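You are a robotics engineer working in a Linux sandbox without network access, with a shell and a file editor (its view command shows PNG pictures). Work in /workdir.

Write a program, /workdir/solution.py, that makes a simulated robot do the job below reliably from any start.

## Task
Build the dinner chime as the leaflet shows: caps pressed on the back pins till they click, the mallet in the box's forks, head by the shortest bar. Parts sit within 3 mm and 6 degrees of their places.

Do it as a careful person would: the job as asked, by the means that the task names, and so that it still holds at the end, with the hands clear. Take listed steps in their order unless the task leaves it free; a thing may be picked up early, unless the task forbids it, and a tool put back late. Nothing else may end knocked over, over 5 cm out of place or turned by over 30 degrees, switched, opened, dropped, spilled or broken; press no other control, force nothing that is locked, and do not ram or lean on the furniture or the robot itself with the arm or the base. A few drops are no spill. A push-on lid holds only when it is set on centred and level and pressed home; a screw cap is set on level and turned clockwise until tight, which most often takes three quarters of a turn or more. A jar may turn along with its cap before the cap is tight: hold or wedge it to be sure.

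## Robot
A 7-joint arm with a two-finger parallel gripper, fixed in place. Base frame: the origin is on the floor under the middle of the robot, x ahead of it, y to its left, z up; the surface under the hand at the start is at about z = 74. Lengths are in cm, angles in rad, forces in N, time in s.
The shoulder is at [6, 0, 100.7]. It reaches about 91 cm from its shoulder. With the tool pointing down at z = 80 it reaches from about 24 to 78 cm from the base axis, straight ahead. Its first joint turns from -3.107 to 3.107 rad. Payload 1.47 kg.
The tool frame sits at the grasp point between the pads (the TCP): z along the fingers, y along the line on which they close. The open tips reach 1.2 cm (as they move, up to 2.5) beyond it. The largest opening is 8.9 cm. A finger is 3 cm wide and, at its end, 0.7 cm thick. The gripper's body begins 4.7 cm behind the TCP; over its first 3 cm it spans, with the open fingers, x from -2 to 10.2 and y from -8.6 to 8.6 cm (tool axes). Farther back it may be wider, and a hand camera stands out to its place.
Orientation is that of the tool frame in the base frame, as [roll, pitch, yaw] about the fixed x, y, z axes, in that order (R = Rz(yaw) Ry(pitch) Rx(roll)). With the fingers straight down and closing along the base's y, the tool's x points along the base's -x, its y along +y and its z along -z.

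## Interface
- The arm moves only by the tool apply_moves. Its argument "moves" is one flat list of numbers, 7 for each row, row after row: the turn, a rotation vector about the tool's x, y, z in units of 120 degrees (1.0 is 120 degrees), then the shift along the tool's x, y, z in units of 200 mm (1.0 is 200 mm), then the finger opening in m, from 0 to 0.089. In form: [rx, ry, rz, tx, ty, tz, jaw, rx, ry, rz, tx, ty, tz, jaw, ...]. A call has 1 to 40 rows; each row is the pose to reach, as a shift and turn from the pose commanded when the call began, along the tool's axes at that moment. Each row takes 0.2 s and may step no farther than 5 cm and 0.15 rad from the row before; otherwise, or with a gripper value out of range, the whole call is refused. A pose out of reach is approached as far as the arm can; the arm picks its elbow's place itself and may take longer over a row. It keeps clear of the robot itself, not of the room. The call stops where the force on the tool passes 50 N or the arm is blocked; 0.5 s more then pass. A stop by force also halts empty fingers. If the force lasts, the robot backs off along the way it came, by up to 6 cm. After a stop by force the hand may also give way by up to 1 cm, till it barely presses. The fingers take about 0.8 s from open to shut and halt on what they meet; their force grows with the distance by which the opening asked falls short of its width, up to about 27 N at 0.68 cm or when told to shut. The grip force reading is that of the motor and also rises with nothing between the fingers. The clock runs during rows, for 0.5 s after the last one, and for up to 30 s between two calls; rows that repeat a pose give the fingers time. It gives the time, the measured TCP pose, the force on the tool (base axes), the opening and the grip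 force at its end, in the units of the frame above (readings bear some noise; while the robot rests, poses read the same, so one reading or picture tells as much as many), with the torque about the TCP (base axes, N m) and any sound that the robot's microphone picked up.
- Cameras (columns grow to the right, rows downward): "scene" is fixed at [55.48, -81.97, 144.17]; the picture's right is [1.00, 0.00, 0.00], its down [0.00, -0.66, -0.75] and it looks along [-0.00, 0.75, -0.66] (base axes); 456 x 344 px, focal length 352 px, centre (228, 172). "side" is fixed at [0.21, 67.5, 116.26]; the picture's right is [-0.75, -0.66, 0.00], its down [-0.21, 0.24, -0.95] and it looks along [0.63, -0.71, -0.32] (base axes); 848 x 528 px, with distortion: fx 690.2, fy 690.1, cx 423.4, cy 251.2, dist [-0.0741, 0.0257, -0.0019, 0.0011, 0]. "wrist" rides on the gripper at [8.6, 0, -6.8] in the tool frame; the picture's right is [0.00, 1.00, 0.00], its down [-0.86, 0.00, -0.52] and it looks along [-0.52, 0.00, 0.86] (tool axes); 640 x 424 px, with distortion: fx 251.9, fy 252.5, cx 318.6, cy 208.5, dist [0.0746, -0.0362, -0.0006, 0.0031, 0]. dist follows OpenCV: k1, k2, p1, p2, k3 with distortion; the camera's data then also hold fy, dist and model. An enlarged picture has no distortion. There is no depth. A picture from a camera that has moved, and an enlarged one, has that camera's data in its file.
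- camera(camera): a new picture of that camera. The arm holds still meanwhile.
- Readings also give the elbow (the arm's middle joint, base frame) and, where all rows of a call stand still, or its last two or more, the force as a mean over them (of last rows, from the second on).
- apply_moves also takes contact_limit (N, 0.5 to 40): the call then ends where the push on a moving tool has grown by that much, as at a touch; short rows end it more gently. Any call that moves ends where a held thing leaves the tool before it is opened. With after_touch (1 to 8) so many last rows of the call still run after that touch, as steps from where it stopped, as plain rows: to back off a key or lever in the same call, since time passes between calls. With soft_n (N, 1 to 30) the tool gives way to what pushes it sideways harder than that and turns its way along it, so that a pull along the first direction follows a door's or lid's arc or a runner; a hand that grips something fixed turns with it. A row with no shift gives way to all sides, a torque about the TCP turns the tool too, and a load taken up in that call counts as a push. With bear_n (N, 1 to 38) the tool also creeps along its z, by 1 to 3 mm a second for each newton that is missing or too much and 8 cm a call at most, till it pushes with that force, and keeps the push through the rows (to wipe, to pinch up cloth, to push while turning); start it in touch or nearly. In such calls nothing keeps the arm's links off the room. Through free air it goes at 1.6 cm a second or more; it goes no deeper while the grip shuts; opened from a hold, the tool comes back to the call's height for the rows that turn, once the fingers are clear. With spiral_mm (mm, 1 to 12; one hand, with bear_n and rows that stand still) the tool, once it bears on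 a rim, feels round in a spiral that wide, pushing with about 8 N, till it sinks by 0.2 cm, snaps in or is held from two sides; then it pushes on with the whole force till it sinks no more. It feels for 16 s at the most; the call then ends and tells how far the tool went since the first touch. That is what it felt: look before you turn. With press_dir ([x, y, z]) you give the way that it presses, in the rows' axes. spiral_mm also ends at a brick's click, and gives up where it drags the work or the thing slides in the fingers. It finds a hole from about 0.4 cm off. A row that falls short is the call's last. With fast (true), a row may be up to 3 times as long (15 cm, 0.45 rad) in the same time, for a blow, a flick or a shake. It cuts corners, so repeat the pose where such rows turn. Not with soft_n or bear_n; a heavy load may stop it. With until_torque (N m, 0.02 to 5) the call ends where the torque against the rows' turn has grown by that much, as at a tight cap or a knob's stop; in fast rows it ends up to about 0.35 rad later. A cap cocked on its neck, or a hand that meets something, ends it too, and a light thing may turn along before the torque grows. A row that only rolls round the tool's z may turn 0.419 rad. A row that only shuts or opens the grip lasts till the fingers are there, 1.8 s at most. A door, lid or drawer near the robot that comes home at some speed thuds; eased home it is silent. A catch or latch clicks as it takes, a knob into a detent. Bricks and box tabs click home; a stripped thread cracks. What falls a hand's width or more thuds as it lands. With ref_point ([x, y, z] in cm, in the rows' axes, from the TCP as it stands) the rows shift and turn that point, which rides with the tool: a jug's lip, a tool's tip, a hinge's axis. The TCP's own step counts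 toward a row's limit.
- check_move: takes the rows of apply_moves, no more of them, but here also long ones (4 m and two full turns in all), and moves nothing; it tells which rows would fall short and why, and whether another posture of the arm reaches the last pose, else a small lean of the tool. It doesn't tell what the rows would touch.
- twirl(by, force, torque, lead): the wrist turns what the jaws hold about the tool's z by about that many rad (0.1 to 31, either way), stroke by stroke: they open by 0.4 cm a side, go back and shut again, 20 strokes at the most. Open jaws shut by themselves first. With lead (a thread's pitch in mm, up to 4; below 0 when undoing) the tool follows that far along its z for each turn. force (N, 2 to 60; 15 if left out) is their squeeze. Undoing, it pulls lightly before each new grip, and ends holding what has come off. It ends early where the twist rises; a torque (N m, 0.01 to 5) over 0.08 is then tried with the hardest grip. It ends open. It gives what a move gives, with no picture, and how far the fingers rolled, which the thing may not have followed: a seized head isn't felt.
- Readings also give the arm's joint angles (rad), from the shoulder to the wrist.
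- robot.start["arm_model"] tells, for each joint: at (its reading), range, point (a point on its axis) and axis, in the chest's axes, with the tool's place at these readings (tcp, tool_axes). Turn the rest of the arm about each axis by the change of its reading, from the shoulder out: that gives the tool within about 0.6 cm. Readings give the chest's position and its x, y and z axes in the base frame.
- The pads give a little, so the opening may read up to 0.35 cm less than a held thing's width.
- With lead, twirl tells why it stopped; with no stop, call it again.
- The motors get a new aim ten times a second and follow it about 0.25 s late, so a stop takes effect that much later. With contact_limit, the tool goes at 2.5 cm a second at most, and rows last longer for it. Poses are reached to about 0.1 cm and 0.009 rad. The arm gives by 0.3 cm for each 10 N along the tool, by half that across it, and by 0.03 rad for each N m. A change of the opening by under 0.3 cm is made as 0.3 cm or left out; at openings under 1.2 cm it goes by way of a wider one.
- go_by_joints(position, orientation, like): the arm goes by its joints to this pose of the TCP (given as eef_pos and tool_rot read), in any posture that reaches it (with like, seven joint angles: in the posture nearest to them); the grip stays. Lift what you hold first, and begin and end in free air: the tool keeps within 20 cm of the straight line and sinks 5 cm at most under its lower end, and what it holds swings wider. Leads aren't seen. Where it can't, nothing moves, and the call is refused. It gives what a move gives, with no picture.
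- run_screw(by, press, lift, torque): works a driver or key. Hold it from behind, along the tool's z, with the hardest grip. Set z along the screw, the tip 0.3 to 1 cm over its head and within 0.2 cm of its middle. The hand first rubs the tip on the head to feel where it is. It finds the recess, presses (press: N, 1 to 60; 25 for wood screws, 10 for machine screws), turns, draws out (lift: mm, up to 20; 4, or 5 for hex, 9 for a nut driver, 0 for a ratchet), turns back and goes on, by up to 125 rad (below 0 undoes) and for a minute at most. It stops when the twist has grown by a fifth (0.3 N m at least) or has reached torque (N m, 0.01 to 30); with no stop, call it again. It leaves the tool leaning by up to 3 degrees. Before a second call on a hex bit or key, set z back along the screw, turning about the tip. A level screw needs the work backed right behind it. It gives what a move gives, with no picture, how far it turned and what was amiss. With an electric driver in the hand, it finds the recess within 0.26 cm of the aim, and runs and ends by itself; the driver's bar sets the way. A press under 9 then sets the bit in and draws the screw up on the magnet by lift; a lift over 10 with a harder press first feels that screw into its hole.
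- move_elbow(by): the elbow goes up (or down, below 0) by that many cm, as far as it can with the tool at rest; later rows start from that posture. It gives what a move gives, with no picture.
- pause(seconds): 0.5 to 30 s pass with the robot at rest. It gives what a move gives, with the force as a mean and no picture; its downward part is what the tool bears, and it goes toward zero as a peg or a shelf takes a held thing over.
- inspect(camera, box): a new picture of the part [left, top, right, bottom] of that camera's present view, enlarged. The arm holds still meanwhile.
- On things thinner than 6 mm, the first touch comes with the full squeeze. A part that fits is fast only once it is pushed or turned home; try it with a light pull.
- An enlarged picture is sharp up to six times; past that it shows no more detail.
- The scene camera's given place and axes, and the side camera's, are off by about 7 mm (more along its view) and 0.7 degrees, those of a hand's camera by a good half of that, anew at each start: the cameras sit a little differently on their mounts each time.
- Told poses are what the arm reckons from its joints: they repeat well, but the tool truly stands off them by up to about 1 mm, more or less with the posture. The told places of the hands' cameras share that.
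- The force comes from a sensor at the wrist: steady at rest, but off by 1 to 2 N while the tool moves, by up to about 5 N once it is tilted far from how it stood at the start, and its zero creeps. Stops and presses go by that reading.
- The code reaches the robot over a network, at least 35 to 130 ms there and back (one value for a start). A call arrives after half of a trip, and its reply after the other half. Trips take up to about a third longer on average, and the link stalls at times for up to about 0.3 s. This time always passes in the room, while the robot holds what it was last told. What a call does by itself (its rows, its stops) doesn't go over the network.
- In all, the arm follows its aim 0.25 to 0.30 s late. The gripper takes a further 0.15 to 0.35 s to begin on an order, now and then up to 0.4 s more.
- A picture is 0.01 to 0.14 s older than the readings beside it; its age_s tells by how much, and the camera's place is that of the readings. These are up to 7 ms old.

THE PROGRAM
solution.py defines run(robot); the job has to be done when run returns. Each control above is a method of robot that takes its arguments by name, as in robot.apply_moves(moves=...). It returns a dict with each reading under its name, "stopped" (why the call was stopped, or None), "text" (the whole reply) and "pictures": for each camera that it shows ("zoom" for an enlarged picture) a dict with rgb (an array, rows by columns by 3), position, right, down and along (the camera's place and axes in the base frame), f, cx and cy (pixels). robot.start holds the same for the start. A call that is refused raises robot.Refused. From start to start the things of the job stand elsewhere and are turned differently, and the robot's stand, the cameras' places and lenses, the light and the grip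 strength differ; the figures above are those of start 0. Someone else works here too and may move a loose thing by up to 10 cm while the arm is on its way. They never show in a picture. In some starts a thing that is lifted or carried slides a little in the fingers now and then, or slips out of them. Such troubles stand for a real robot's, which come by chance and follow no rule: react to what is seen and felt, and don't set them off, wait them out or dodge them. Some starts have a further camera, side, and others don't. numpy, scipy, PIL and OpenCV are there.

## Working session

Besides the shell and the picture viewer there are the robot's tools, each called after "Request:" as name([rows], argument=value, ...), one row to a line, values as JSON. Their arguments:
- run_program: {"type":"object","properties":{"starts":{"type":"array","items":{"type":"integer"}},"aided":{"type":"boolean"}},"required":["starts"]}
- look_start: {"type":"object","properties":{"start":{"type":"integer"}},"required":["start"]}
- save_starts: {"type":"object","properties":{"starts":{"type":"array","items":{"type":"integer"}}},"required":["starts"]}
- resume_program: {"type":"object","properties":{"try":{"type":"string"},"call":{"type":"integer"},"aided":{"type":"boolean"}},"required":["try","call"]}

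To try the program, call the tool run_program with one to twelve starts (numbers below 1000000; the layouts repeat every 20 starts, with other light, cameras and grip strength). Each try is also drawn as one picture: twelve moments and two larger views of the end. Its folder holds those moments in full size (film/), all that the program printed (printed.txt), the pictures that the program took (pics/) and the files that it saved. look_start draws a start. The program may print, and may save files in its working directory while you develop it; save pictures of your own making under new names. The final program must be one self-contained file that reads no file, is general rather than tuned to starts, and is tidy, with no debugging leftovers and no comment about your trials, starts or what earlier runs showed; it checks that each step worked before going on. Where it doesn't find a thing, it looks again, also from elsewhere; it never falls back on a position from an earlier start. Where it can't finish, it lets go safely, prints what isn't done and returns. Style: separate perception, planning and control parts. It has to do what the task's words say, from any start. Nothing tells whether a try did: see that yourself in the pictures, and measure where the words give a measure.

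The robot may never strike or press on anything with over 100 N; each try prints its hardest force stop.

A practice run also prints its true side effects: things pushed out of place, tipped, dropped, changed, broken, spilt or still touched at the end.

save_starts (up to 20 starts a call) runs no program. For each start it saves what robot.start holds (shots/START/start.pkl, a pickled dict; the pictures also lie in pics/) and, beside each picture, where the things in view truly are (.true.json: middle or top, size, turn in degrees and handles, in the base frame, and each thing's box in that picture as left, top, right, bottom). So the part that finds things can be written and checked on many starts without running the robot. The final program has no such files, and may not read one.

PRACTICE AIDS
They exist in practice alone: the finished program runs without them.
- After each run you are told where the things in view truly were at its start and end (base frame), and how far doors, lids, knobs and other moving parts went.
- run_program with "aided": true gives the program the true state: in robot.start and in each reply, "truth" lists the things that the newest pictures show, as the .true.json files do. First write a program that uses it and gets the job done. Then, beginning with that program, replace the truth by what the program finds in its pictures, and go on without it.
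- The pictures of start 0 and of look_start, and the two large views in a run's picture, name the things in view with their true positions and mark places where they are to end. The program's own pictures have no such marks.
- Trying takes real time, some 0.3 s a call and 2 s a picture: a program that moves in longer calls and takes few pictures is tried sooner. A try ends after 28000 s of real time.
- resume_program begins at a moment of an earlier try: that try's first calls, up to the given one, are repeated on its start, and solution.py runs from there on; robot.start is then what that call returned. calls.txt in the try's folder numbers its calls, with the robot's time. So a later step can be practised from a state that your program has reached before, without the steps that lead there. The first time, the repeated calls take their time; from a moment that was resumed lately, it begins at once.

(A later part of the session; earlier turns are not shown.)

```bash
cd /workdir && cat src/60_job.py
```

```text
# ---------------------------------------------------------------------------------------------------------------------
# The job
# ---------------------------------------------------------------------------------------------------------------------

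TRANSIT_HEIGHT = 13.0
TOUCH_FORCE = 4.0
WIDE_OPEN = 8.9


class Job:
    def __init__(self, robot):
        self.arm = Arm(robot)
        self.eye = Eye(robot, self.arm)
        self.scene = Scene(leaflet_steps())
        self.grip = None        # the held part's pose in the tool frame
        self.mislaid = []       # (shape, spot) of parts that have to be looked for

    # Getting about

    @property
    def transit_z(self):
        return self.scene.table_z + TRANSIT_HEIGHT

    def over(self, tool):
        return within_reach(shifted(tool, UP * max(self.transit_z - tool[2, 3], 0.0)))

    def cross_to(self, tool, opening=None):
        """Up clear of everything, then across to over a pose."""
        self.arm.rise_to(self.transit_z)
        if not self.arm.travel(self.over(tool), opening):
            raise Setback("the arm did not reach a pose")

    def look_from(self, tool):
        self.arm.rise_to(self.transit_z)
        self.arm.travel(self.over(tool), None if self.arm.holding else WIDE_OPEN)
        return self.eye.look()

    def release(self, shape):
        self.arm.set_jaw(max(release_opening(shape), self.arm.opening + 0.6))
        self.arm.rise_to(self.transit_z, 5.0, rest=2)

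    # Getting to know the table

    def survey(self):
        scene = self.scene
        for attempt in range(4):
            poses = search_poses(scene.table_z) if attempt % 2 else survey_poses(scene.table_z, azimuth_of(self.arm.pose[:3, 3]))
            views = [self.look_from(pose) for pose in poses]
            fits = list(filter(None, (find_box(view, scene.top_z) for view in views)))
            if fits:
                scene.box = max(fits, key=lambda fit: fit.support * fit.seen).pose
                nearer = self.calibrate()
                if nearer:
                    for view in views + nearer:
                        scene.update(view)
                    return
        raise Unfinished("the box was not found")

    def calibrate(self):
        """Fit the camera's mount to views of the box from several sides; returns these views if they all agree."""
        scene, mount = self.scene, self.eye.mount
        middle = scene.box[:3, 3]
        views = [self.look_from(camera_pose(middle, distance, azimuth_of(middle) + rad(turn), rad(lean)))
                 for distance, turn, lean in ((42.0, 0, 31), (26.0, -80, 10), (26.0, 0, 22), (26.0, 80, 0))]

        def fit_mount(box):
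            return fit_shape(BOX, scene.level(box), views, (2.0, 2.0, 0.05, 0.002, 0.002, 0.2), (1.5, 1.0, 0.8, 0.5, 0.3, 0.15, 0.1),
                             scene.fork_screens(box), mount).pose

        box = fit_mount(scene.box)
        still = (0.02, 0.02, 0.1, 0.001, 0.001, 0.001)
        if min(fit_shape(BOX, box, [view], still, (0.2, 0.1), scene.fork_screens(box)).support for view in views) < 0.7:
            mount.error = np.eye(4)
            return None
        scene.box = scene.level(box)
        self.feel_height()
        fit_mount(box)
        return views

    def feel_height(self):
        """Touch a free spot on the box's top with the shut fingers."""
        scene, arm = self.scene, self.arm

        def spot():
            return min(apply(scene.box, [(0, -8.0, 0), (0, 10.0, 0), (-11.5, 1.5, 0), (11.5, 1.5, 0)]), key=radius_of)

        for _ in range(4):
            self.cross_to(hand_pose(spot(), yaw_of(arm.pose)), 0.0)
            self.find_box_again(self.eye.look())
            if np.linalg.norm(spot()[:2] - arm.pose[:2, 3]) < 0.8:
                touched = arm.lower(arm.z - tip_length(0.0) - scene.top_z + 1.5, 2.0, 3.0)
                if touched and abs(arm.z - tip_length(0.0) - scene.top_z) < 1.5:
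                    scene.table_z = arm.z - tip_length(0.0) - BOX_HEIGHT
                    scene.box = scene.level(scene.box)
                    return

    def find_box_again(self, view, screens=()):
        """Tells whether the view at hand showed the box; if not, it is looked for from higher up."""
        if self.scene.follow_box(view, screens):
            return True
        middle = self.scene.box[:3, 3]
        for distance, turn in ((30.0, 0.0), (38.0, 0.7), (38.0, -0.7)):
            view = self.look_from(camera_pose(middle, distance, azimuth_of(middle) + turn, rad(22)))
            if self.scene.follow_box(view, envelope(self.arm.holding, view.tool @ self.grip) if self.arm.holding else ()):
                return False
        raise Setback("the box is not to be seen")

    # Looking for a part

    def examine(self, shape, spot):
        """Look for a part round a spot from three sides, and note it however it lies."""
        scene = self.scene
        views = [self.look_from(pose) for pose in poses_round(spot)]
        if np.linalg.norm(spot - scene.box[:3, 3]) < 20:
            scene.follow_box(views[-1])
        screens = scene.screens_of(shape.kind)
        for cloud in carve_lumps(views, shape, spot, 22.0, scene.table_z, screens)[:3]:
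            middle, near = cloud.mean(axis=0), []
            for pose in reversed(poses_round(middle)):
                view = self.look_from(pose)
                near.append(self.eye.zoom(view, middle, 5.0) if shape is CAP else view)
            for close in carve_lumps(near, shape, middle, 0.8 * shape.size[0] + 2.0, scene.table_z, screens)[:1]:
                fit = fit_anyhow(shape, close, near, screens)
                if fit.support > 0.65 and fit.seen > 0.3:
                    scene.loose.append(Part(shape, settled(shape, fit.pose, scene.table_z), strayed=True))
                    return True
        return False

    def find(self, shape):
        """The known parts of this shape, after a look where one was mislaid and, if need be, all over the table."""
        scene = self.scene
        while self.mislaid:
            lost, spot = self.mislaid.pop()
            if len(scene.lying(lost)) < scene.needed(lost):
                self.examine(lost, spot)
        tried = []
        for pose in [camera_pose(scene.box[:3, 3], 34.0, azimuth_of(scene.box[:3, 3]), rad(22))] + search_poses(scene.table_z):
            if scene.lying(shape):
                break
            view = self.look_from(pose)
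            scene.update(view)
            for spot in scene.unexplained(view, shape):
                if not scene.lying(shape) and len(tried) < 6 and all(np.linalg.norm(spot - other) > 8 for other in tried):
                    tried.append(spot)
                    self.examine(shape, spot)
        if not scene.lying(shape):
            raise Setback(f"no {shape.kind} was found")
        return scene.lying(shape)

    # Taking a part

    def fetch(self, step):
        """Get hold of the step's part in a grip that lets it be seated; tells whether that was needed."""
        scene = self.scene
        for _ in range(8):
            parts = self.find(step.shape)
            for part in parts:
                shift, angle = scene.misfit(step, part.pose)
                if step.shape is not CAP and np.linalg.norm(shift) < 0.28 and angle < rad(4):
                    scene.loose.remove(part)
                    return False
            for strayed, purpose in product((True, False), (step, None)):
                options = [(plan_grasp(scene, part, purpose, self.arm.turn), part) for part in parts if part.strayed == strayed]
                options = [option for option in options if option[0]]
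                if options:
                    if self.take(*min(options, key=lambda option: option[0].cost)):
                        if purpose is step:
                            return True
                        self.put_down()
                    break
            else:
                self.rake(parts[0])
        raise Setback("the part could not be taken")

    def mislay(self, part):
        if part in self.scene.loose:
            self.scene.loose.remove(part)
        self.mislaid.append((part.shape, part.pose[:3, 3]))

    def take(self, grasp, part):
        """Grip a part and lift it a little; tells whether it was there and is now held."""
        arm, scene = self.arm, self.scene
        on_part = inverse(part.pose) @ grasp.tool

        def tool_at(height):
            return shifted(part.pose @ on_part, UP * height)

        def still_there(closely):
            view = self.eye.look()
            scene.update(view)
            if closely:
                view = self.eye.zoom(view, part.pose[:3, 3], 4.0)
            as_thought = scene.follow(part, view) and not (closely and bore_agreement(view, part.pose) < 0)
            return part in scene.loose and (as_thought or part.strayed)

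        self.cross_to(grasp.tool, grasp.opening + 2.0)
        if still_there(part.shape is CAP):
            arm.jaw = grasp.opening
            if not arm.slide(tool_at(2.8), 2.5, TOUCH_FORCE + 2, rest=2) and still_there(False):
                arm.slide(tool_at(2.2), 2.5, TOUCH_FORCE + 2)
                arm.slide(tool_at(0.0), 1.5, TOUCH_FORCE)
                if arm.z < tool_at(0.25)[2, 3] and arm.close_on(part.shape):
                    scene.take_up(part)
                    self.grip = grasp.grip
                    if not arm.slide(shifted(arm.pose, UP * 2.5), 2.5, 10.0):
                        return True
                arm.set_jaw(grasp.opening)
        self.mislay(part)
        return False

    def put_down(self):
        """Set the held part down in the open, to be looked at and taken afresh."""
        shape = self.arm.holding
        tool, _ = plan_parking(self.scene, shape, self.grip)
        if tool is None:
            raise Unfinished("there is no place to put the part down")
        self.cross_to(tool)
        if not self.arm.slide(shifted(tool, UP * 1.5), 2.5, TOUCH_FORCE):
            self.arm.slide(shifted(tool, -UP * 0.4), 1.0, 3.0)
        self.mislaid.append((shape, apply(tool, self.grip[:3, 3])))
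        self.release(shape)

    def rake(self, part):
        """Draw a part that cannot be gripped nearer with the finger tips."""
        plan = plan_rake(self.scene, part)
        if plan is None:
            raise Unfinished(f"a {part.shape.kind} lies out of reach")
        self.cross_to(plan[0], 0.0)
        before = part.pose
        if self.scene.follow(part, self.eye.look()) or part.strayed:
            behind, drawn = (part.pose @ inverse(before) @ pose for pose in plan)
            if not self.arm.slide(behind, 2.0, TOUCH_FORCE):
                self.arm.slide(drawn, 2.0, 8.0)
                self.arm.slide(shifted(self.arm.pose, 0.15 * (behind - drawn)[:3, 3] + UP * 0.5), 2.0)
        self.mislay(part)

    # Seating it

    def sight(self, step):
        """Look how the part lies in the hand and where the box stands; tells whether the hand could stay put."""
        view = self.eye.look()
        close = self.eye.zoom(view, apply(view.tool, self.grip[:3, 3]), 4.0) if step.shape is CAP else view
        fit = fit_in_hand(step.shape, self.grip, close)
        if fit.support > 0.4:
            self.grip = inverse(view.tool) @ fit.pose
        return self.find_box_again(view, envelope(step.shape, view.tool @ self.grip))

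    def seat(self, step):
        """Bring the held part over its seat, lower it onto the pins or into the forks, and press a cap home."""
        arm, scene = self.arm, self.scene
        seat, misses = None, 0

        def tool_at(height):
            return shifted(scene.box @ seat @ inverse(self.grip), UP * height)

        for _ in range(8):
            seat, _ = plan_seating(scene, step, self.grip, arm.turn)
            if seat is None or misses == 3:
                break
            if gap_xy(arm.pose, tool_at(0.0)) > 1.0 or np.linalg.norm(turn_between(arm.pose, tool_at(0.0))) > 0.1:
                self.cross_to(tool_at(0.0))
                if not self.sight(step) or gap_xy(arm.pose, self.over(tool_at(0.0))) > 2.5:
                    continue
            arm.slide(tool_at(step.entry + 0.6), 2.5, TOUCH_FORCE + 2, rest=2)
            if not self.sight(step) or gap_xy(arm.pose, tool_at(0.0)) > 1.0:
                continue
            arm.slide(tool_at(step.entry + 0.35), 1.0, rest=1)
            arm.slide(tool_at(-0.4), 1.0, TOUCH_FORCE)
            if arm.z > tool_at(0.4)[2, 3]:
                arm.feel_in(6.0)
            if self.press_home() if step.shape is CAP else arm.z < tool_at(0.6)[2, 3]:
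                return
            misses += 1
            arm.rise_to(tool_at(step.entry + 0.6)[2, 3], 2.0)
        raise Setback("it did not go on")

    def press_home(self):
        """Press the cap till it clicks. With no click heard, a light pull tells whether it is fast all the same."""
        arm, clicks = self.arm, self.arm.clicks
        for force in (8.0, 12.0, 16.0, 20.0, 25.0):
            if not arm.lower(force * 0.07, 1.0, force) and force > 10.0 and arm.clicks == clicks:
                return False
            if arm.clicks > clicks:
                return True
        return arm.lower(-1.0, 0.5, 4.0)

    def confirm(self, step, from_above=False):
        """The pose in which a part is seen on its seat, from where the hand is or else from right above; None if it is not."""
        scene = self.scene
        for lean in ([] if from_above else [None]) + [18, 5]:
            spot = apply(scene.box, step.seat[:3, 3])
            heading = min(yaw_of(scene.box) + np.radians([-90, 90]), key=lambda heading: abs(wrap(heading - azimuth_of(spot))))
            view = self.eye.look() if lean is None else self.look_from(camera_pose(spot, 23.0, heading, rad(lean)))
            pose = scene.sight_seated(step, view) if scene.follow_box(view) else None
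            if pose is not None:
                return pose
        return None

    def true_up_mallet(self, step, hand_on_box):
        """The forks do not centre the mallet lengthwise, so it is measured from above and shifted till it is in place."""
        arm, scene = self.arm, self.scene
        for tolerance in (0.12, 0.12, 0.15, 0.25):
            pose = self.confirm(step, from_above=True)
            if pose is None:
                return False
            off = scene.misfit(step, pose)[0][0]
            if abs(off) < tolerance:
                return True
            tool = scene.box @ hand_on_box
            self.cross_to(tool, release_opening(MALLET) + 0.4)
            arm.slide(tool, 2.0, TOUCH_FORCE)
            if not arm.close_on(MALLET):
                self.release(MALLET)
                return False
            arm.slide(shifted(arm.pose, UP * 0.3 - off * scene.box[:3, 0]), 1.0, rest=2)
            arm.lower(0.7, 1.0, TOUCH_FORCE)
            hand_on_box = inverse(scene.box) @ arm.pose
            self.release(MALLET)
        return False

    def place(self, step):
        """One try at a step. A part that is not seen on its seat afterwards counts as mislaid."""
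        scene = self.scene
        if not self.fetch(step):
            scene.done.append(step)
            return
        self.seat(step)
        hand_on_box = inverse(scene.box) @ self.arm.pose
        self.release(step.shape)
        scene.done.append(step)
        holds = False
        try:
            holds = self.true_up_mallet(step, hand_on_box) if step.shape is MALLET else step.shape is CAP or self.confirm(step) is not None
        finally:
            if not holds:
                scene.done.remove(step)
                self.mislaid.append((step.shape, apply(scene.box, step.seat[:3, 3])))

    def build(self, step):
        for _ in range(7):
            try:
                if self.arm.holding is not None:
                    self.put_down()
                self.place(step)
            except Setback as setback:
                print(f"{step.name}: {setback}")
                if isinstance(setback, Dropped):
                    self.mislaid.append((step.shape, apply(self.arm.pose, self.grip[:3, 3]) * [1, 1, 0] + UP * (self.scene.table_z + 2.0)))
            if step in self.scene.done:
                return
        raise Unfinished(f"the {step.name} could not be seated")

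    def check(self):
        """The steps whose parts are not seen in place from above, with the hand clear."""
        scene, doubtful = self.scene, list(self.scene.done)
        middle = scene.box[:3, 3]
        for turn in (0.0, 1.2, -1.2):
            if doubtful:
                view = self.look_from(camera_pose(middle, 28.0, azimuth_of(middle) + turn, rad(18)))
                if scene.follow_box(view):
                    doubtful = [step for step in doubtful if scene.sight_seated(step, view) is None]
        return doubtful

    def let_go(self):
        """Leave the table safely: put down what is held, and lift the hand clear."""
        try:
            if self.arm.holding is not None:
                self.put_down()
        except (Setback, Unfinished):
            if self.arm.holding is not None:
                self.arm.lower(self.arm.z - self.scene.table_z, 2.0, TOUCH_FORCE)
                self.release(self.arm.holding)
        self.arm.rise_to(self.transit_z + 3.0)


def run(robot):
    job = Job(robot)
    try:
        job.survey()
        for step in job.scene.wanted:
            job.build(step)
        doubtful = job.check()
        print("Not seen in place: " + ", ".join(step.name for step in doubtful) if doubtful else "The dinner chime is built.")
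    except (Setback, Unfinished) as reason:
        print(f"Not done ({reason}):", ", ".join(step.name for step in job.scene.wanted if step not in job.scene.done))
        with suppress(Setback):
            job.let_go()
```

```bash
cd /workdir && cat tools/lg.sh; grep -n "=====\|PRINT\|FORCED" runs/013_start46/log.txt; tools/lg.sh 013_start46 300 345 230
```

```text
#!/bin/bash
# lg.sh run from to
awk -v a=$2 -v b=$3 '{n=substr($1,2)+0; if(n>=a&&n<=b) print}' /workdir/runs/$1/log.txt | grep -v "] plan" | sed -e 's/ sd \[.*//' -e "s/{'contact_limit': \([0-9.]*\)}/L\1/" -e 's/  */ /g' | cut -c1-${4:-170}
21:[18 34s] ===== back cushion strip table_z 73.97
51:[37 70s] ===== front cushion strip table_z 73.97
79:[55 104s] ===== longest bar table_z 73.97
107:[73 136s] ===== long bar table_z 73.97
135:[91 166s] ===== short bar table_z 73.97
165:[110 213s] ===== shortest bar table_z 73.97
196:[130 262s] ===== cap of the longest bar table_z 73.97
214:[141 279s] FORCED DROP 8
217:[143 284s] PRINT cap of the longest bar: it slipped out of the fingers
254:[171 326s] ===== cap of the long bar table_z 73.97
270:[181 342s] FORCED DROP 7
273:[183 348s] PRINT cap of the long bar: it slipped out of the fingers
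347:[251 446s] ===== cap of the short bar table_z 73.97
362:[261 461s] FORCED DROP 7
365:[263 467s] PRINT cap of the short bar: it slipped out of the fingers
440:[332 562s] ===== cap of the shortest bar table_z 73.97
445:[333 565s] PRINT cap of the shortest bar: the arm did not reach a pose
450:[334 567s] PRINT cap of the shortest bar: the arm did not reach a pose
455:[335 569s] PRINT cap of the shortest bar: the arm did not reach a pose
460:[336 571s] PRINT cap of the shortest bar: the arm did not reach a pose
465:[337 573s] PRINT cap of the shortest bar: the arm did not reach a pose
470:[338 575s] PRINT cap of the shortest bar: the arm did not reach a pose
475:[339 577s] PRINT cap of the shortest bar: the arm did not reach a pose
476:[339 577s] PRINT Not done (the cap of the shortest bar could not be seated): cap of the shortest bar, mallet
[300 525s] apply 6 [55.43, -20.46, 88.58] F [-0.7, -0.1, 0.3] o 8.89 g 0.1 
[301 525s] lumps [(array([ 55.59, -31.04, 75.02]), 60)]
[302 526s] apply 3 [55.47, -20.39, 88.67] F [-0.6, -0.3, 0.4] o 8.89 g 0.0 
[305 529s] apply 6 [44.92, -24.51, 87.52] F [0.0, 0.2, 0.3] o 8.89 g 0.0 
[308 531s] apply 6 [45.87, -35.62, 88.69] F [-0.1, -0.1, 0.4] o 8.89 g 0.1 
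[310 531s] lumps [(array([ 55.58, -31.07, 75.1 ]), 81)]
[310 531s] anyhow (55.61 -31.06 74.93|-0.3 -0.4 0.0) tilt 0 sup 0.76 seen 1.00 err 0.78
[310 531s] TRUE pin cap [55.5, -31.1, 74.8] tilt 0 yaw 52.0
[310 531s] -- take
[311 534s] apply 5 [55.6, -31.06, 87.0] F [-0.3, -0.4, 0.4] o 4.88 g 0.1 
[312 534s] update 312 c2(66.5 -23.6 q0.80) n 3
[313 534s] follow cap (55.56 -31.07 74.77|-0.0 -0.0 -0.0) <-0.06 -0.01 0.00|-0.0 -0.0 -0.0> sup 0.99 seen 1.00 err 0.30
[314 538s] apply 17 L6.0 [55.52, -31.13, 79.81] F [-0.3, -0.2, 0.4] o 2.88 g 0.3 
[315 538s] update 315 c2(66.6 -23.5 q0.78) n 3
[315 538s] follow cap (55.55 -31.06 74.77|0.0 0.0 0.0) <-0.01 0.01 -0.00|0.0 0.0 0.0> sup 1.00 seen 1.00 err 0.32
[316 539s] apply 2 L6.0 [55.56, -31.09, 79.27] F [-0.3, -0.4, 0.2] o 2.88 g 0.0 
[317 542s] apply 8 L4.0 [55.52, -31.07, 76.96] F [-0.1, -0.3, 0.5] o 2.88 g 0.0 
[318 543s] apply 1 [55.52, -31.07, 76.97] F [-0.1, -0.2, 0.7] o 1.61 g 24.3 
[319 545s] apply 5 L10.0 [55.58, -31.08, 79.49] F [-0.3, -0.2, 0.1] o 1.61 g 23.8 
[319 545s] -- seat
[320 546s] apply 4 [55.56, -31.1, 86.98] F [-0.3, -0.2, 0.0] o 1.61 g 24.2 
[321 549s] apply 10 [66.49, -11.93, 87.06] F [-0.2, -0.4, 0.3] o 1.61 g 24.2 
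[323 549s] in_hand cap (-0.67 0.05 2.15|-177.4 14.8 -169.8) <0.04 0.06 0.00|-0.0 0.0 0.0> sup 0.84 seen 1.00 err 0.59
[323 549s] TRUE pin cap in tool [-0.65 0.01 2.05] est-true [ 0.01 -0.04 -0.1 ] tilt 1 est 0.2
[323 549s] fit_box box (60.78 -9.02 78.43|0.0 0.0 -90.4) <-0.06 -0.06 0.06|0.0 0.0 -0.1> sup 0.90 seen 0.44 err 0.70
[324 551s] apply 7 L6.0 [66.48, -11.81, 84.79] F [-0.6, 0.0, 0.2] o 1.61 g 23.5 
[326 551s] in_hand cap (-0.67 0.05 2.16|-177.4 14.8 -169.8) <0.00 0.00 0.00|-0.0 0.0 0.0> sup 0.79 seen 1.00 err 0.59
[326 551s] TRUE pin cap in tool [-0.66 0.03 2.09] est-true [ 0. -0.03 -0.07] tilt 1 est 0.2
[326 551s] fit_box box (60.80 -9.01 78.44|-0.0 0.0 -90.4) <-0.01 0.02 0.07|-0.0 0.0 0.0> sup 0.87 seen 0.41 err 0.73
[327 553s] apply 3 [66.48, -11.83, 84.54] F [-0.3, 0.0, 0.1] o 1.61 g 24.1 
[328 556s] apply 9 L4.0 [66.4, -11.84, 83.39] F [-1.3, 0.0, 0.0] o 1.61 g 23.3 stopped in row 8: TOUCH
[328 556s] -- press_home
[329 557s] apply 3 L8.0 [66.44, -11.86, 83.25] F [-1.4, -0.5, 0.7] o 1.61 g 24.1 stopped in row 3: TOUCH
[330 559s] apply 5 L12.0 [66.42, -11.87, 83.11] F [-4.1, -0.2, -0.6] o 1.56 g 23.7 heard: snap / stopped in row 5: TOUCH
[331 560s] apply 1 [66.53, -11.84, 83.14] F [-0.3, -0.3, 0.4] o 2.6 g 0.2 
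[332 562s] apply 6 [66.49, -11.81, 87.01] F [-0.2, 0.1, -0.2] o 2.6 g 0.2 
[332 562s] ===== cap of the shortest bar table_z 73.97
[332 562s] -- take
[333 565s] apply 14 [66.56, -13.68, 86.98] F [-0.3, -0.4, 0.2] o 4.93 g 0.1 out of reach, approached as far as the arm can: row 2 (row 2: the arm is stretched; short by 0.4 cm and 0.035 rad)
[333 565s] PRINT cap of the shortest bar: the arm did not reach a pose
[333 565s] -- take
[334 567s] apply 13 [66.48, -14.0, 86.97] F [-0.5, -0.3, 0.0] o 4.93 g 0.1 out of reach, approached as far as the arm can: row 1 (row 1: the arm is stretched; short by 0.8 cm and 0.087 rad)
[334 567s] PRINT cap of the shortest bar: the arm did not reach a pose
[334 567s] -- take
[335 569s] apply 12 [66.43, -14.03, 87.01] F [-0.2, -0.4, 0.0] o 4.93 g 0.0 out of reach, approached as far as the arm can: row 1 (row 1: the arm is stretched; short by 1.0 cm and 0.122 rad)
[335 569s] PRINT cap of the shortest bar: the arm did not reach a pose
[335 569s] -- take
[336 571s] apply 12 [66.28, -14.2, 86.92] F [-0.2, -0.6, 0.0] o 4.93 g 0.0 out of reach, approached as far as the arm can: row 1 (row 1: the arm is stretched; short by 1.0 cm and 0.105 rad)
[336 571s] PRINT cap of the shortest bar: the arm did not reach a pose
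[336 571s] -- take
[337 573s] apply 12 [66.17, -14.25, 86.97] F [-0.2, -0.1, 0.1] o 4.93 g 0.0 out of reach, approached as far as the arm can: row 1 (row 1: the arm is stretched; short by 1.0 cm and 0.105 rad)
[337 573s] PRINT cap of the shortest bar: the arm did not reach a pose
[337 573s] -- take
[338 575s] apply 12 [66.14, -14.5, 86.93] F [-0.1, -0.4, 0.4] o 4.93 g 0.1 out of reach, approached as far as the arm can: row 1 (row 1: joint 7 at its end (1 is at the shoulder); short by 0.9 cm and 0.087 rad)
[338 575s] PRINT cap of the shortest bar: the arm did not reach a pose
[338 575s] -- take
[339 577s] apply 12 [66.02, -14.71, 86.94] F [-0.2, -0.4, 0.4] o 4.93 g 0.1 out of reach, approached as far as the arm can: row 1 (row 1: joint 7 at its end (1 is at the shoulder); short by 0.9 cm and 0.105 rad)
[339 577s] PRINT cap of the shortest bar: the arm did not reach a pose
[339 577s] PRINT Not done (the cap of the shortest bar could not be seated): cap of the shortest bar, mallet
[340 578s] apply 2 [65.82, -14.64, 88.36] F [-0.1, 0.1, -0.1] o 4.93 g 0.1 out of reach, approached as far as the arm can: row 2 (row 2: joint 7 at its end (1 is at the shoulder); short by 1.6 cm and 0.0 rad)
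```

```bash
cd /workdir && sed -n 440,452p runs/013_start46/log.txt | cut -c1-260; tail -12 runs/013_start46/calls.txt | cut -c1-300; ls runs/013_start46; grep -n "fit_box" runs/013_start46/log.txt | cut -c1-110
```

```text
[332 562s] ===== cap of the shortest bar table_z 73.97
[332 562s] plan cap (66.58 -23.45 74.77|0.0 0.0 87.6) None
[332 562s] plan cap (66.58 -23.45 74.77|0.0 0.0 87.6) ('c0.3', array([-90.,  -0.,  -0.]), 't-68 s57.8', '(-1.30 0.00 1.95|180.0 0.0 -177.6)')
[332 562s] -- take
[333 565s]    apply 14  [66.56, -13.68, 86.98] F [-0.3, -0.4, 0.2] o 4.93 g 0.1 out of reach, approached as far as the arm can: row 2 (row 2: the arm is stretched; short by 0.4 cm and 0.035 rad)
[333 565s] PRINT cap of the shortest bar: the arm did not reach a pose
[333 565s] plan cap (66.58 -23.45 74.77|0.0 0.0 87.6) None
[333 565s] plan cap (66.58 -23.45 74.77|0.0 0.0 87.6) ('c0.3', array([-90.,  -0.,  -0.]), 't-68 s57.8', '(-1.30 0.00 1.95|180.0 0.0 -177.6)')
[333 565s] -- take
[334 567s]    apply 13  [66.48, -14.0, 86.97] F [-0.5, -0.3, 0.0] o 4.93 g 0.1 out of reach, approached as far as the arm can: row 1 (row 1: the arm is stretched; short by 0.8 cm and 0.087 rad)
[334 567s] PRINT cap of the shortest bar: the arm did not reach a pose
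[334 567s] plan cap (66.58 -23.45 74.77|0.0 0.0 87.6) None
[334 567s] plan cap (66.58 -23.45 74.77|0.0 0.0 87.6) ('c0.3', array([-90.,  -0.,  -0.]), 't-68 s57.8', '(-1.30 0.00 1.95|180.0 0.0 -177.6)')
329 557.4 s apply_moves
330 559.2 s apply_moves
331 560.5 s apply_moves
332 562.4 s apply_moves
333 565.0 s apply_moves
334 567.1 s apply_moves
335 569.0 s apply_moves
336 571.0 s apply_moves
337 573.0 s apply_moves
338 574.9 s apply_moves
339 576.8 s apply_moves
340 577.9 s apply_moves
calls.txt
film
film.png
log.txt
pics
printed.txt
solution.py
views.pkl
11:[17 30s] fit_box box (61.83 -8.87 78.44|-0.0 -0.0 -88.4) <-0.01 0.05 0.04|-0.0 -0.0 -0.1> sup 1.00 seen 0.5
39:[30 58s] fit_box box (61.77 -8.87 78.42|0.0 -0.0 -88.4) <-0.01 -0.06 0.05|0.0 -0.0 -0.0> sup 1.00 seen 0.50
43:[32 61s] fit_box box (61.78 -8.89 78.42|0.0 -0.0 -88.4) <0.02 0.01 0.05|0.0 -0.0 -0.0> sup 1.00 seen 0.41 e
49:[37 70s] fit_box box (61.79 -8.87 78.44|0.0 -0.0 -88.4) <-0.01 0.01 0.07|0.0 -0.0 0.1> sup 1.00 seen 0.58 e
67:[48 92s] fit_box box (61.80 -8.84 78.42|-0.0 -0.0 -88.4) <-0.04 0.01 0.05|-0.0 -0.0 -0.0> sup 0.91 seen 0.6
71:[50 94s] fit_box box (61.80 -8.83 78.44|-0.0 -0.0 -88.4) <-0.00 -0.00 0.07|-0.0 -0.0 -0.0> sup 0.95 seen 0.
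77:[55 104s] fit_box box (61.80 -8.86 78.43|-0.0 -0.1 -88.4) <0.03 0.00 0.06|-0.0 -0.1 0.0> sup 0.95 seen 0.70
95:[66 124s] fit_box box (61.84 -8.92 78.43|0.0 0.0 -88.4) <0.06 0.04 0.06|0.0 0.0 0.0> sup 0.92 seen 0.52 err
99:[68 127s] fit_box box (61.87 -8.93 78.44|0.0 0.0 -88.5) <0.01 0.02 0.07|0.0 0.0 -0.1> sup 0.98 seen 0.46 er
105:[73 136s] fit_box box (61.82 -8.93 78.43|0.0 0.1 -88.4) <-0.00 -0.05 0.06|0.0 0.1 0.0> sup 0.92 seen 0.63 
123:[84 155s] fit_box box (61.80 -8.92 78.40|-0.0 0.0 -88.3) <-0.01 -0.02 0.03|-0.0 0.0 0.1> sup 0.94 seen 0.5
127:[86 158s] fit_box box (61.83 -8.94 78.42|0.0 0.0 -88.4) <0.02 0.03 0.05|0.0 0.0 -0.1> sup 0.95 seen 0.45 e
133:[91 166s] fit_box box (61.83 -8.94 78.41|0.0 0.1 -88.4) <-0.00 -0.00 0.04|0.0 0.1 0.0> sup 0.94 seen 0.61 
152:[102 184s] fit_box box (61.81 -8.90 78.43|-0.0 0.0 -88.3) <-0.04 -0.02 0.06|-0.0 0.0 0.1> sup 0.95 seen 0.
156:[104 187s] fit_box box (61.84 -8.90 78.42|-0.0 0.0 -88.4) <0.00 0.03 0.05|-0.0 0.0 -0.0> sup 0.91 seen 0.4
163:[110 213s] fit_box box (61.48 -8.86 78.41|-0.0 0.0 -88.8) <-0.06 -0.35 0.04|-0.0 0.0 -0.4> sup 0.89 seen 0
183:[122 234s] fit_box box (61.43 -8.82 78.43|0.0 -0.0 -88.9) <-0.04 -0.05 0.06|0.0 -0.0 -0.1> sup 0.91 seen 0
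187:[124 236s] fit_box box (61.38 -8.81 78.45|-0.0 -0.0 -88.9) <-0.00 -0.05 0.08|-0.0 -0.0 -0.0> sup 0.88 seen
194:[130 262s] fit_box box (60.88 -9.05 78.46|0.0 0.0 -90.3) <0.23 -0.50 0.09|0.0 0.0 -1.4> sup 0.91 seen 0.49
222:[149 292s] fit_box box (60.81 -9.13 78.43|0.0 0.0 -90.4) <0.08 -0.07 0.06|0.0 0.0 -0.1> sup 0.93 seen 0.62
242:[162 312s] fit_box box (60.77 -9.12 78.42|-0.0 0.0 -90.3) <-0.01 -0.04 0.05|-0.0 0.0 0.1> sup 0.88 seen 0.
246:[165 315s] fit_box box (60.79 -9.12 78.45|0.0 0.0 -90.4) <-0.00 0.02 0.08|0.0 0.0 -0.1> sup 0.89 seen 0.31
278:[189 356s] fit_box box (60.83 -9.13 78.42|0.0 0.0 -90.5) <0.01 0.04 0.05|0.0 0.0 -0.1> sup 0.90 seen 0.64 
335:[242 432s] fit_box box (60.83 -9.07 78.41|-0.0 -0.0 -90.4) <-0.06 -0.00 0.04|-0.0 -0.0 0.1> sup 0.88 seen 
339:[245 435s] fit_box box (60.82 -9.07 78.44|-0.0 -0.0 -90.3) <-0.00 -0.01 0.07|-0.0 -0.0 0.1> sup 0.89 seen 
371:[270 475s] fit_box box (60.84 -9.08 78.40|-0.0 0.0 -90.4) <0.02 0.03 0.03|-0.0 0.0 -0.1> sup 0.91 seen 0.7
428:[323 549s] fit_box box (60.78 -9.02 78.43|0.0 0.0 -90.4) <-0.06 -0.06 0.06|0.0 0.0 -0.1> sup 0.90 seen 0.4
432:[326 551s] fit_box box (60.80 -9.01 78.44|-0.0 0.0 -90.4) <-0.01 0.02 0.07|-0.0 0.0 0.0> sup 0.87 seen 0.4
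```

```bash
cd /workdir && grep -n "fit_box" runs/013_start62/log.txt | cut -c1-110 | tail -32; grep -n "=====\|PRINT\|FORCED" runs/013_start62/log.txt
```

```text
108:[81 132s] fit_box box (52.30 -40.44 78.37|-0.1 -0.0 -144.3) <0.02 0.01 -0.01|-0.1 -0.0 0.0> sup 0.99 seen 
115:[87 158s] fit_box box (52.19 -40.17 78.38|-0.0 -0.0 -143.9) <-0.07 -0.28 -0.00|-0.0 -0.0 0.4> sup 0.31 see
118:[90 163s] fit_box box (52.07 -40.00 78.36|-0.0 -0.0 -143.8) <-0.07 -0.49 -0.02|-0.0 -0.0 0.5> sup 0.54 see
119:[90 163s] fit_box box (51.91 -39.79 78.38|0.0 0.0 -143.8) <-0.01 -0.00 0.00|0.0 0.0 0.0> sup 0.99 seen 0.7
137:[101 180s] fit_box box (51.90 -39.77 78.45|-0.0 0.0 -144.0) <-0.00 -0.02 0.07|-0.0 0.0 -0.2> sup 0.93 seen
141:[103 183s] fit_box box (51.88 -39.78 78.45|0.0 0.0 -144.0) <0.02 -0.00 0.07|0.0 0.0 -0.0> sup 0.95 seen 0.
147:[108 192s] fit_box box (51.92 -39.77 78.45|0.0 -0.0 -144.1) <-0.04 0.02 0.07|0.0 -0.0 -0.1> sup 0.91 seen 
165:[119 211s] fit_box box (51.89 -39.79 78.43|-0.0 0.0 -143.9) <0.04 -0.01 0.05|-0.0 0.0 0.2> sup 0.95 seen 0
169:[121 213s] fit_box box (51.85 -39.78 78.37|-0.0 0.0 -143.9) <0.02 -0.03 -0.01|-0.0 0.0 0.0> sup 0.97 seen 
175:[126 222s] fit_box box (51.88 -39.78 78.38|0.0 0.0 -143.9) <-0.02 0.01 0.00|0.0 0.0 -0.0> sup 0.96 seen 0.
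193:[137 239s] fit_box box (51.93 -39.79 78.41|-0.0 -0.0 -143.8) <-0.03 0.03 0.03|-0.0 -0.0 0.0> sup 0.92 seen
197:[139 242s] fit_box box (51.94 -39.79 78.42|0.0 0.0 -143.8) <-0.00 0.02 0.04|0.0 0.0 0.0> sup 0.94 seen 0.3
203:[144 250s] fit_box box (51.94 -39.79 78.42|0.0 -0.0 -143.8) <-0.00 0.00 0.04|0.0 -0.0 0.0> sup 0.95 seen 0
221:[155 270s] fit_box box (51.90 -39.78 78.45|0.0 -0.0 -143.8) <0.03 -0.04 0.07|0.0 -0.0 0.0> sup 0.89 seen 0
225:[157 274s] fit_box box (51.93 -39.75 78.42|0.0 -0.0 -144.0) <-0.04 -0.01 0.04|0.0 -0.0 -0.2> sup 0.92 seen
231:[162 282s] fit_box box (51.92 -39.75 78.43|0.0 -0.0 -143.8) <0.01 -0.00 0.05|0.0 -0.0 0.1> sup 0.90 seen 0
258:[180 307s] fit_box box (51.92 -39.79 78.41|-0.0 0.0 -143.9) <0.02 0.03 0.03|-0.0 0.0 -0.0> sup 0.85 seen 0
283:[202 330s] fit_box box (51.86 -39.73 78.43|-0.0 0.0 -143.9) <0.01 -0.08 0.05|-0.0 0.0 -0.0> sup 0.90 seen 
287:[205 332s] fit_box box (51.91 -39.79 78.42|-0.0 0.0 -143.9) <-0.01 0.07 0.04|-0.0 0.0 -0.0> sup 0.88 seen 
321:[231 371s] fit_box box (51.91 -39.80 78.37|-0.0 -0.0 -143.8) <0.01 0.01 -0.01|-0.0 -0.0 0.1> sup 0.91 seen
346:[253 395s] fit_box box (51.92 -39.67 78.40|-0.0 0.0 -144.2) <-0.08 -0.10 0.02|-0.0 0.0 -0.4> sup 0.92 seen
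350:[256 397s] fit_box box (51.89 -39.77 78.41|-0.0 0.0 -143.9) <0.08 0.06 0.03|-0.0 0.0 0.4> sup 0.88 seen 0.
391:[286 440s] fit_box box (51.91 -39.79 78.38|-0.0 -0.1 -143.9) <-0.00 0.03 -0.00|-0.0 -0.1 -0.0> sup 0.95 se
416:[308 466s] fit_box box (51.93 -39.80 78.46|0.0 -0.0 -143.8) <-0.01 0.01 0.08|0.0 -0.0 0.1> sup 0.92 seen 0
420:[311 468s] fit_box box (51.93 -39.79 78.44|-0.0 -0.0 -143.9) <-0.00 -0.01 0.06|-0.0 -0.0 -0.1> sup 0.95 se
450:[335 508s] fit_box box (51.89 -39.81 78.40|-0.0 -0.0 -143.9) <0.05 -0.00 0.02|-0.0 -0.0 -0.0> sup 0.91 see
475:[357 529s] fit_box box (51.90 -39.75 78.43|0.0 -0.0 -144.0) <-0.05 -0.04 0.05|0.0 -0.0 -0.1> sup 0.96 seen
479:[360 532s] fit_box box (51.93 -39.75 78.44|0.0 -0.0 -143.9) <-0.03 0.01 0.06|0.0 -0.0 0.1> sup 0.95 seen 0
505:[378 562s] fit_box box (51.95 -39.84 78.41|-0.0 -0.0 -144.0) <0.04 0.08 0.03|-0.0 -0.0 -0.1> sup 0.90 seen
509:[380 565s] fit_box box (51.95 -39.80 78.41|-0.0 -0.0 -144.0) <-0.03 -0.03 0.03|-0.0 -0.0 -0.0> sup 0.94 se
517:[386 576s] fit_box box (51.96 -39.78 78.32|-0.0 -0.0 -143.9) <-0.02 -0.01 -0.06|-0.0 -0.0 0.2> sup 0.88 se
521:[388 578s] fit_box box (51.95 -39.79 78.38|-0.0 -0.0 -143.9) <0.02 0.01 -0.00|-0.0 -0.0 -0.0> sup 0.87 see
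20:[17 33s] ===== back cushion strip table_z 73.98
50:[36 67s] ===== front cushion strip table_z 73.98
121:[90 163s] ===== longest bar table_z 73.98
149:[108 192s] ===== long bar table_z 73.98
177:[126 222s] ===== short bar table_z 73.98
205:[144 250s] ===== shortest bar table_z 73.98
233:[162 282s] ===== cap of the longest bar table_z 73.98
250:[172 297s] FORCED DROP 1
253:[174 301s] PRINT cap of the longest bar: it slipped out of the fingers
295:[211 343s] ===== cap of the long bar table_z 73.98
312:[222 359s] FORCED DROP 5
315:[224 365s] PRINT cap of the long bar: it slipped out of the fingers
358:[262 408s] ===== cap of the short bar table_z 73.98
383:[278 431s] FORCED DROP 0
386:[280 435s] PRINT cap of the short bar: it slipped out of the fingers
428:[317 479s] ===== cap of the shortest bar table_z 73.98
442:[327 494s] FORCED DROP 9
445:[329 500s] PRINT cap of the shortest bar: it slipped out of the fingers
487:[366 543s] ===== mallet table_z 73.98
533:[388 578s] PRINT The dinner chime is built.
```

```bash
cd /workdir && tools/lg.sh 013_start46 100 110 260; echo; tools/lg.sh 013_start46 120 130 260; echo; tools/lg.sh 013_start62 78 90 260
```

```text
[100 181s] apply 4 [51.51, 13.98, 86.98] F [0.1, -0.1, -0.6] o 3.17 g 23.9 
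[101 184s] apply 13 [63.35, -11.73, 86.91] F [-0.2, 0.2, -1.0] o 3.17 g 23.9 
[102 184s] in_hand bar (0.08 0.05 1.50|-180.0 0.2 -0.2) <0.08 -0.05 0.09|0.0 -0.2 0.2> sup 0.95 seen 0.71 err 0.45
[102 184s] TRUE short chime bar in tool [ 0.02 -0.03 1.54] est-true [ 0.06 -0.08 0.04] tilt 0 est 0.2
[102 184s] fit_box box (61.81 -8.90 78.43|-0.0 0.0 -88.3) <-0.04 -0.02 0.06|-0.0 0.0 0.1> sup 0.95 seen 0.49 err 0.67
[103 187s] apply 9 L6.0 [63.27, -11.63, 83.54] F [-0.1, 0.1, -0.5] o 3.17 g 24.3 
[104 187s] in_hand bar (0.07 0.04 1.50|-180.0 0.2 -0.1) <-0.01 0.00 -0.00|-0.0 -0.0 -0.0> sup 0.97 seen 0.71 err 0.39
[104 187s] TRUE short chime bar in tool [ 0.03 -0.04 1.51] est-true [ 0.04 -0.09 0.02] tilt 0 est 0.3
[104 187s] fit_box box (61.84 -8.90 78.42|-0.0 0.0 -88.4) <0.00 0.03 0.05|-0.0 0.0 -0.0> sup 0.91 seen 0.41 err 0.66
[105 188s] apply 3 [63.33, -11.62, 83.27] F [-0.4, -0.2, -0.9] o 3.17 g 23.3 
[106 191s] apply 13 L4.0 [63.28, -11.59, 81.93] F [-0.4, -0.4, -0.8] o 3.17 g 24.1 stopped in row 9: TOUCH
[107 208s] apply 3 {'bear_n': 6.0, 'spiral_mm': 5, 'press_dir': [0.004999979166692708, -0.0015926330083668476, 0.9999862317694346]} [62.79, -11.53, 81.17] F [-2.7, -6.8, 4.7] o 3.17 g 24.0 the tool went since the first touch: [-0.52, 0.04, -0.06]
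[108 211s] apply 1 [62.78, -11.53, 81.17] F [-0.2, 0.0, -0.1] o 4.2 g 0.1 
[109 213s] apply 8 [62.79, -10.87, 86.61] F [0.1, -0.3, 0.1] o 4.2 g 0.0 
[109 213s] -- confirm
[110 213s] fit_box box (61.48 -8.86 78.41|-0.0 0.0 -88.8) <-0.06 -0.35 0.04|-0.0 0.0 -0.4> sup 0.89 seen 0.57 err 0.64
[110 213s] sight_seated bar (62.92 -11.63 79.72|-0.0 -0.0 0.0) <-0.12 -0.01 0.01|-0.0 -0.0 0.0> sup 1.00 seen 1.00 err 0.33
[110 213s] ===== shortest bar table_z 73.97
[110 213s] -- take

[120 230s] apply 4 [57.76, 23.26, 87.02] F [-0.4, -0.3, -1.2] o 3.19 g 23.5 
[121 234s] apply 17 [63.05, -17.17, 86.96] F [0.1, 0.0, -0.8] o 3.19 g 23.9 
[122 234s] in_hand bar (-0.02 0.04 1.50|179.9 -0.6 -0.0) <-0.02 -0.04 0.08|-0.1 0.6 0.0> sup 0.94 seen 0.69 err 0.33
[122 234s] TRUE shortest chime bar in tool [-0.2 0.03 1.56] est-true [ 0.17 -0. 0.06] tilt 1 est 0.7
[122 234s] fit_box box (61.43 -8.82 78.43|0.0 -0.0 -88.9) <-0.04 -0.05 0.06|0.0 -0.0 -0.1> sup 0.91 seen 0.42 err 0.78
[123 236s] apply 9 L6.0 [63.1, -17.19, 83.47] F [-0.4, -0.2, -0.5] o 3.19 g 23.7 
[124 236s] in_hand bar (-0.19 0.04 1.50|179.9 -0.6 -0.0) <-0.17 0.00 0.00|0.0 0.0 -0.0> sup 0.94 seen 0.69 err 0.34
[124 236s] TRUE shortest chime bar in tool [-0.14 0.01 1.5 ] est-true [-0.06 -0.02 0.01] tilt 0 est 0.4
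[124 236s] fit_box box (61.38 -8.81 78.45|-0.0 -0.0 -88.9) <-0.00 -0.05 0.08|-0.0 -0.0 -0.0> sup 0.88 seen 0.33 err 0.85
[125 238s] apply 3 [63.22, -17.15, 83.32] F [-0.2, -0.1, -1.1] o 3.19 g 23.3 
[126 240s] apply 13 L4.0 [63.14, -17.17, 82.62] F [-0.8, -0.2, -0.8] o 3.19 g 23.3 stopped in row 6: TOUCH
[127 258s] apply 3 {'bear_n': 6.0, 'spiral_mm': 5, 'press_dir': [-0.011999712002073592, 0.006592131171799969, 0.9999062709666747]} [62.21, -17.45, 81.12] F [-5.1, 1.5, 9.7] o 3.17 g 23.2 the tool went since the first touch: [-0.95, -0.29, -0.08]
[128 260s] apply 1 [62.21, -17.46, 81.13] F [-0.4, -0.4, 0.0] o 4.2 g 0.0 
[129 262s] apply 8 [62.22, -17.4, 86.37] F [0.2, -0.5, 0.0] o 4.2 g 0.2 
[129 262s] -- confirm
[130 262s] fit_box box (60.88 -9.05 78.46|0.0 0.0 -90.3) <0.23 -0.50 0.09|0.0 0.0 -1.4> sup 0.91 seen 0.49 err 0.73
[130 262s] sight_seated bar (62.17 -17.50 79.77|-0.0 -0.0 -0.2) <-0.17 -0.04 0.00|-0.0 -0.0 -0.2> sup 0.99 seen 1.00 err 0.42
[130 262s] ===== cap of the longest bar table_z 73.97
[130 262s] -- take

[78 129s] apply 15 [53.77, -35.06, 86.95] F [0.1, -0.3, -0.9] o 1.77 g 21.9 
[79 129s] in_hand strip (2.43 -0.01 4.49|179.9 -30.0 0.3) <0.01 0.01 -0.00|-0.0 -0.0 -0.2> sup 1.00 seen 0.64 err 0.24
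[79 129s] TRUE cushion strip in tool [2.53 0.07 4.42] est-true [ 0.09 -0.03 -0.12] tilt 2 est 0.1
[79 129s] fit_box box (52.30 -40.42 78.36|-0.1 0.0 -144.3) <0.03 0.02 -0.02|-0.1 0.0 -0.0> sup 0.99 seen 0.67 err 0.59
[80 132s] apply 7 L6.0 [53.76, -35.22, 84.73] F [0.1, -0.2, -0.8] o 1.77 g 21.7 
[81 132s] in_hand strip (2.43 -0.02 4.49|179.9 -30.0 0.3) <-0.00 0.00 0.00|-0.0 -0.0 -0.0> sup 1.00 seen 0.63 err 0.25
[81 132s] TRUE cushion strip in tool [2.52 0.03 4.5 ] est-true [ 0.09 0.02 -0.04] tilt 2 est 0.1
[81 132s] fit_box box (52.30 -40.44 78.37|-0.1 -0.0 -144.3) <0.02 0.01 -0.01|-0.1 -0.0 0.0> sup 0.99 seen 0.57 err 0.63
[82 133s] apply 2 [53.76, -35.21, 84.61] F [0.1, -0.2, -0.6] o 1.77 g 22.4 
[83 135s] apply 18 L4.0 [53.83, -35.22, 83.61] F [1.1, 0.1, -0.2] o 1.77 g 21.4 stopped in row 8: TOUCH
[84 154s] apply 3 {'bear_n': 6.0, 'spiral_mm': 5, 'press_dir': [-0.4986147812860556, 0.0013805492690820154, 0.8668225850580813]} [53.3, -34.47, 81.48] F [2.8, -6.7, 5.3] o 1.73 g 22.2 the tool went since the first touch: [-0.49, 0.73, -0.07]
[85 156s] apply 1 [53.3, -34.47, 81.48] F [-0.1, -0.2, -0.5] o 2.75 g 0.1 
[86 158s] apply 8 [53.14, -34.12, 86.44] F [-0.1, -0.2, -0.6] o 2.75 g 0.0 
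[86 158s] -- confirm
[87 158s] fit_box box (52.19 -40.17 78.38|-0.0 -0.0 -143.9) <-0.07 -0.28 -0.00|-0.0 -0.0 0.4> sup 0.31 seen 0.70 err 0.49
[88 159s] apply 1 [53.12, -34.16, 86.98] F [-0.5, 0.1, -0.7] o 2.75 g 0.1 
[89 163s] apply 15 [47.41, -33.54, 92.67] F [0.4, 0.3, -0.6] o 8.87 g 0.1 
[90 163s] fit_box box (52.07 -40.00 78.36|-0.0 -0.0 -143.8) <-0.07 -0.49 -0.02|-0.0 -0.0 0.5> sup 0.54 seen 0.78 err 0.42
[90 163s] fit_box box (51.91 -39.79 78.38|0.0 0.0 -143.8) <-0.01 -0.00 0.00|0.0 0.0 0.0> sup 0.99 seen 0.78 err 0.45
[90 163s] sight_seated strip (50.11 -37.43 78.90|-0.0 -0.0 -0.1) <-0.07 0.01 0.01|-0.0 -0.0 -0.1> sup 1.00 seen 1.00 err 0.35
[90 163s] ===== longest bar table_z 73.98
[90 163s] -- take
```

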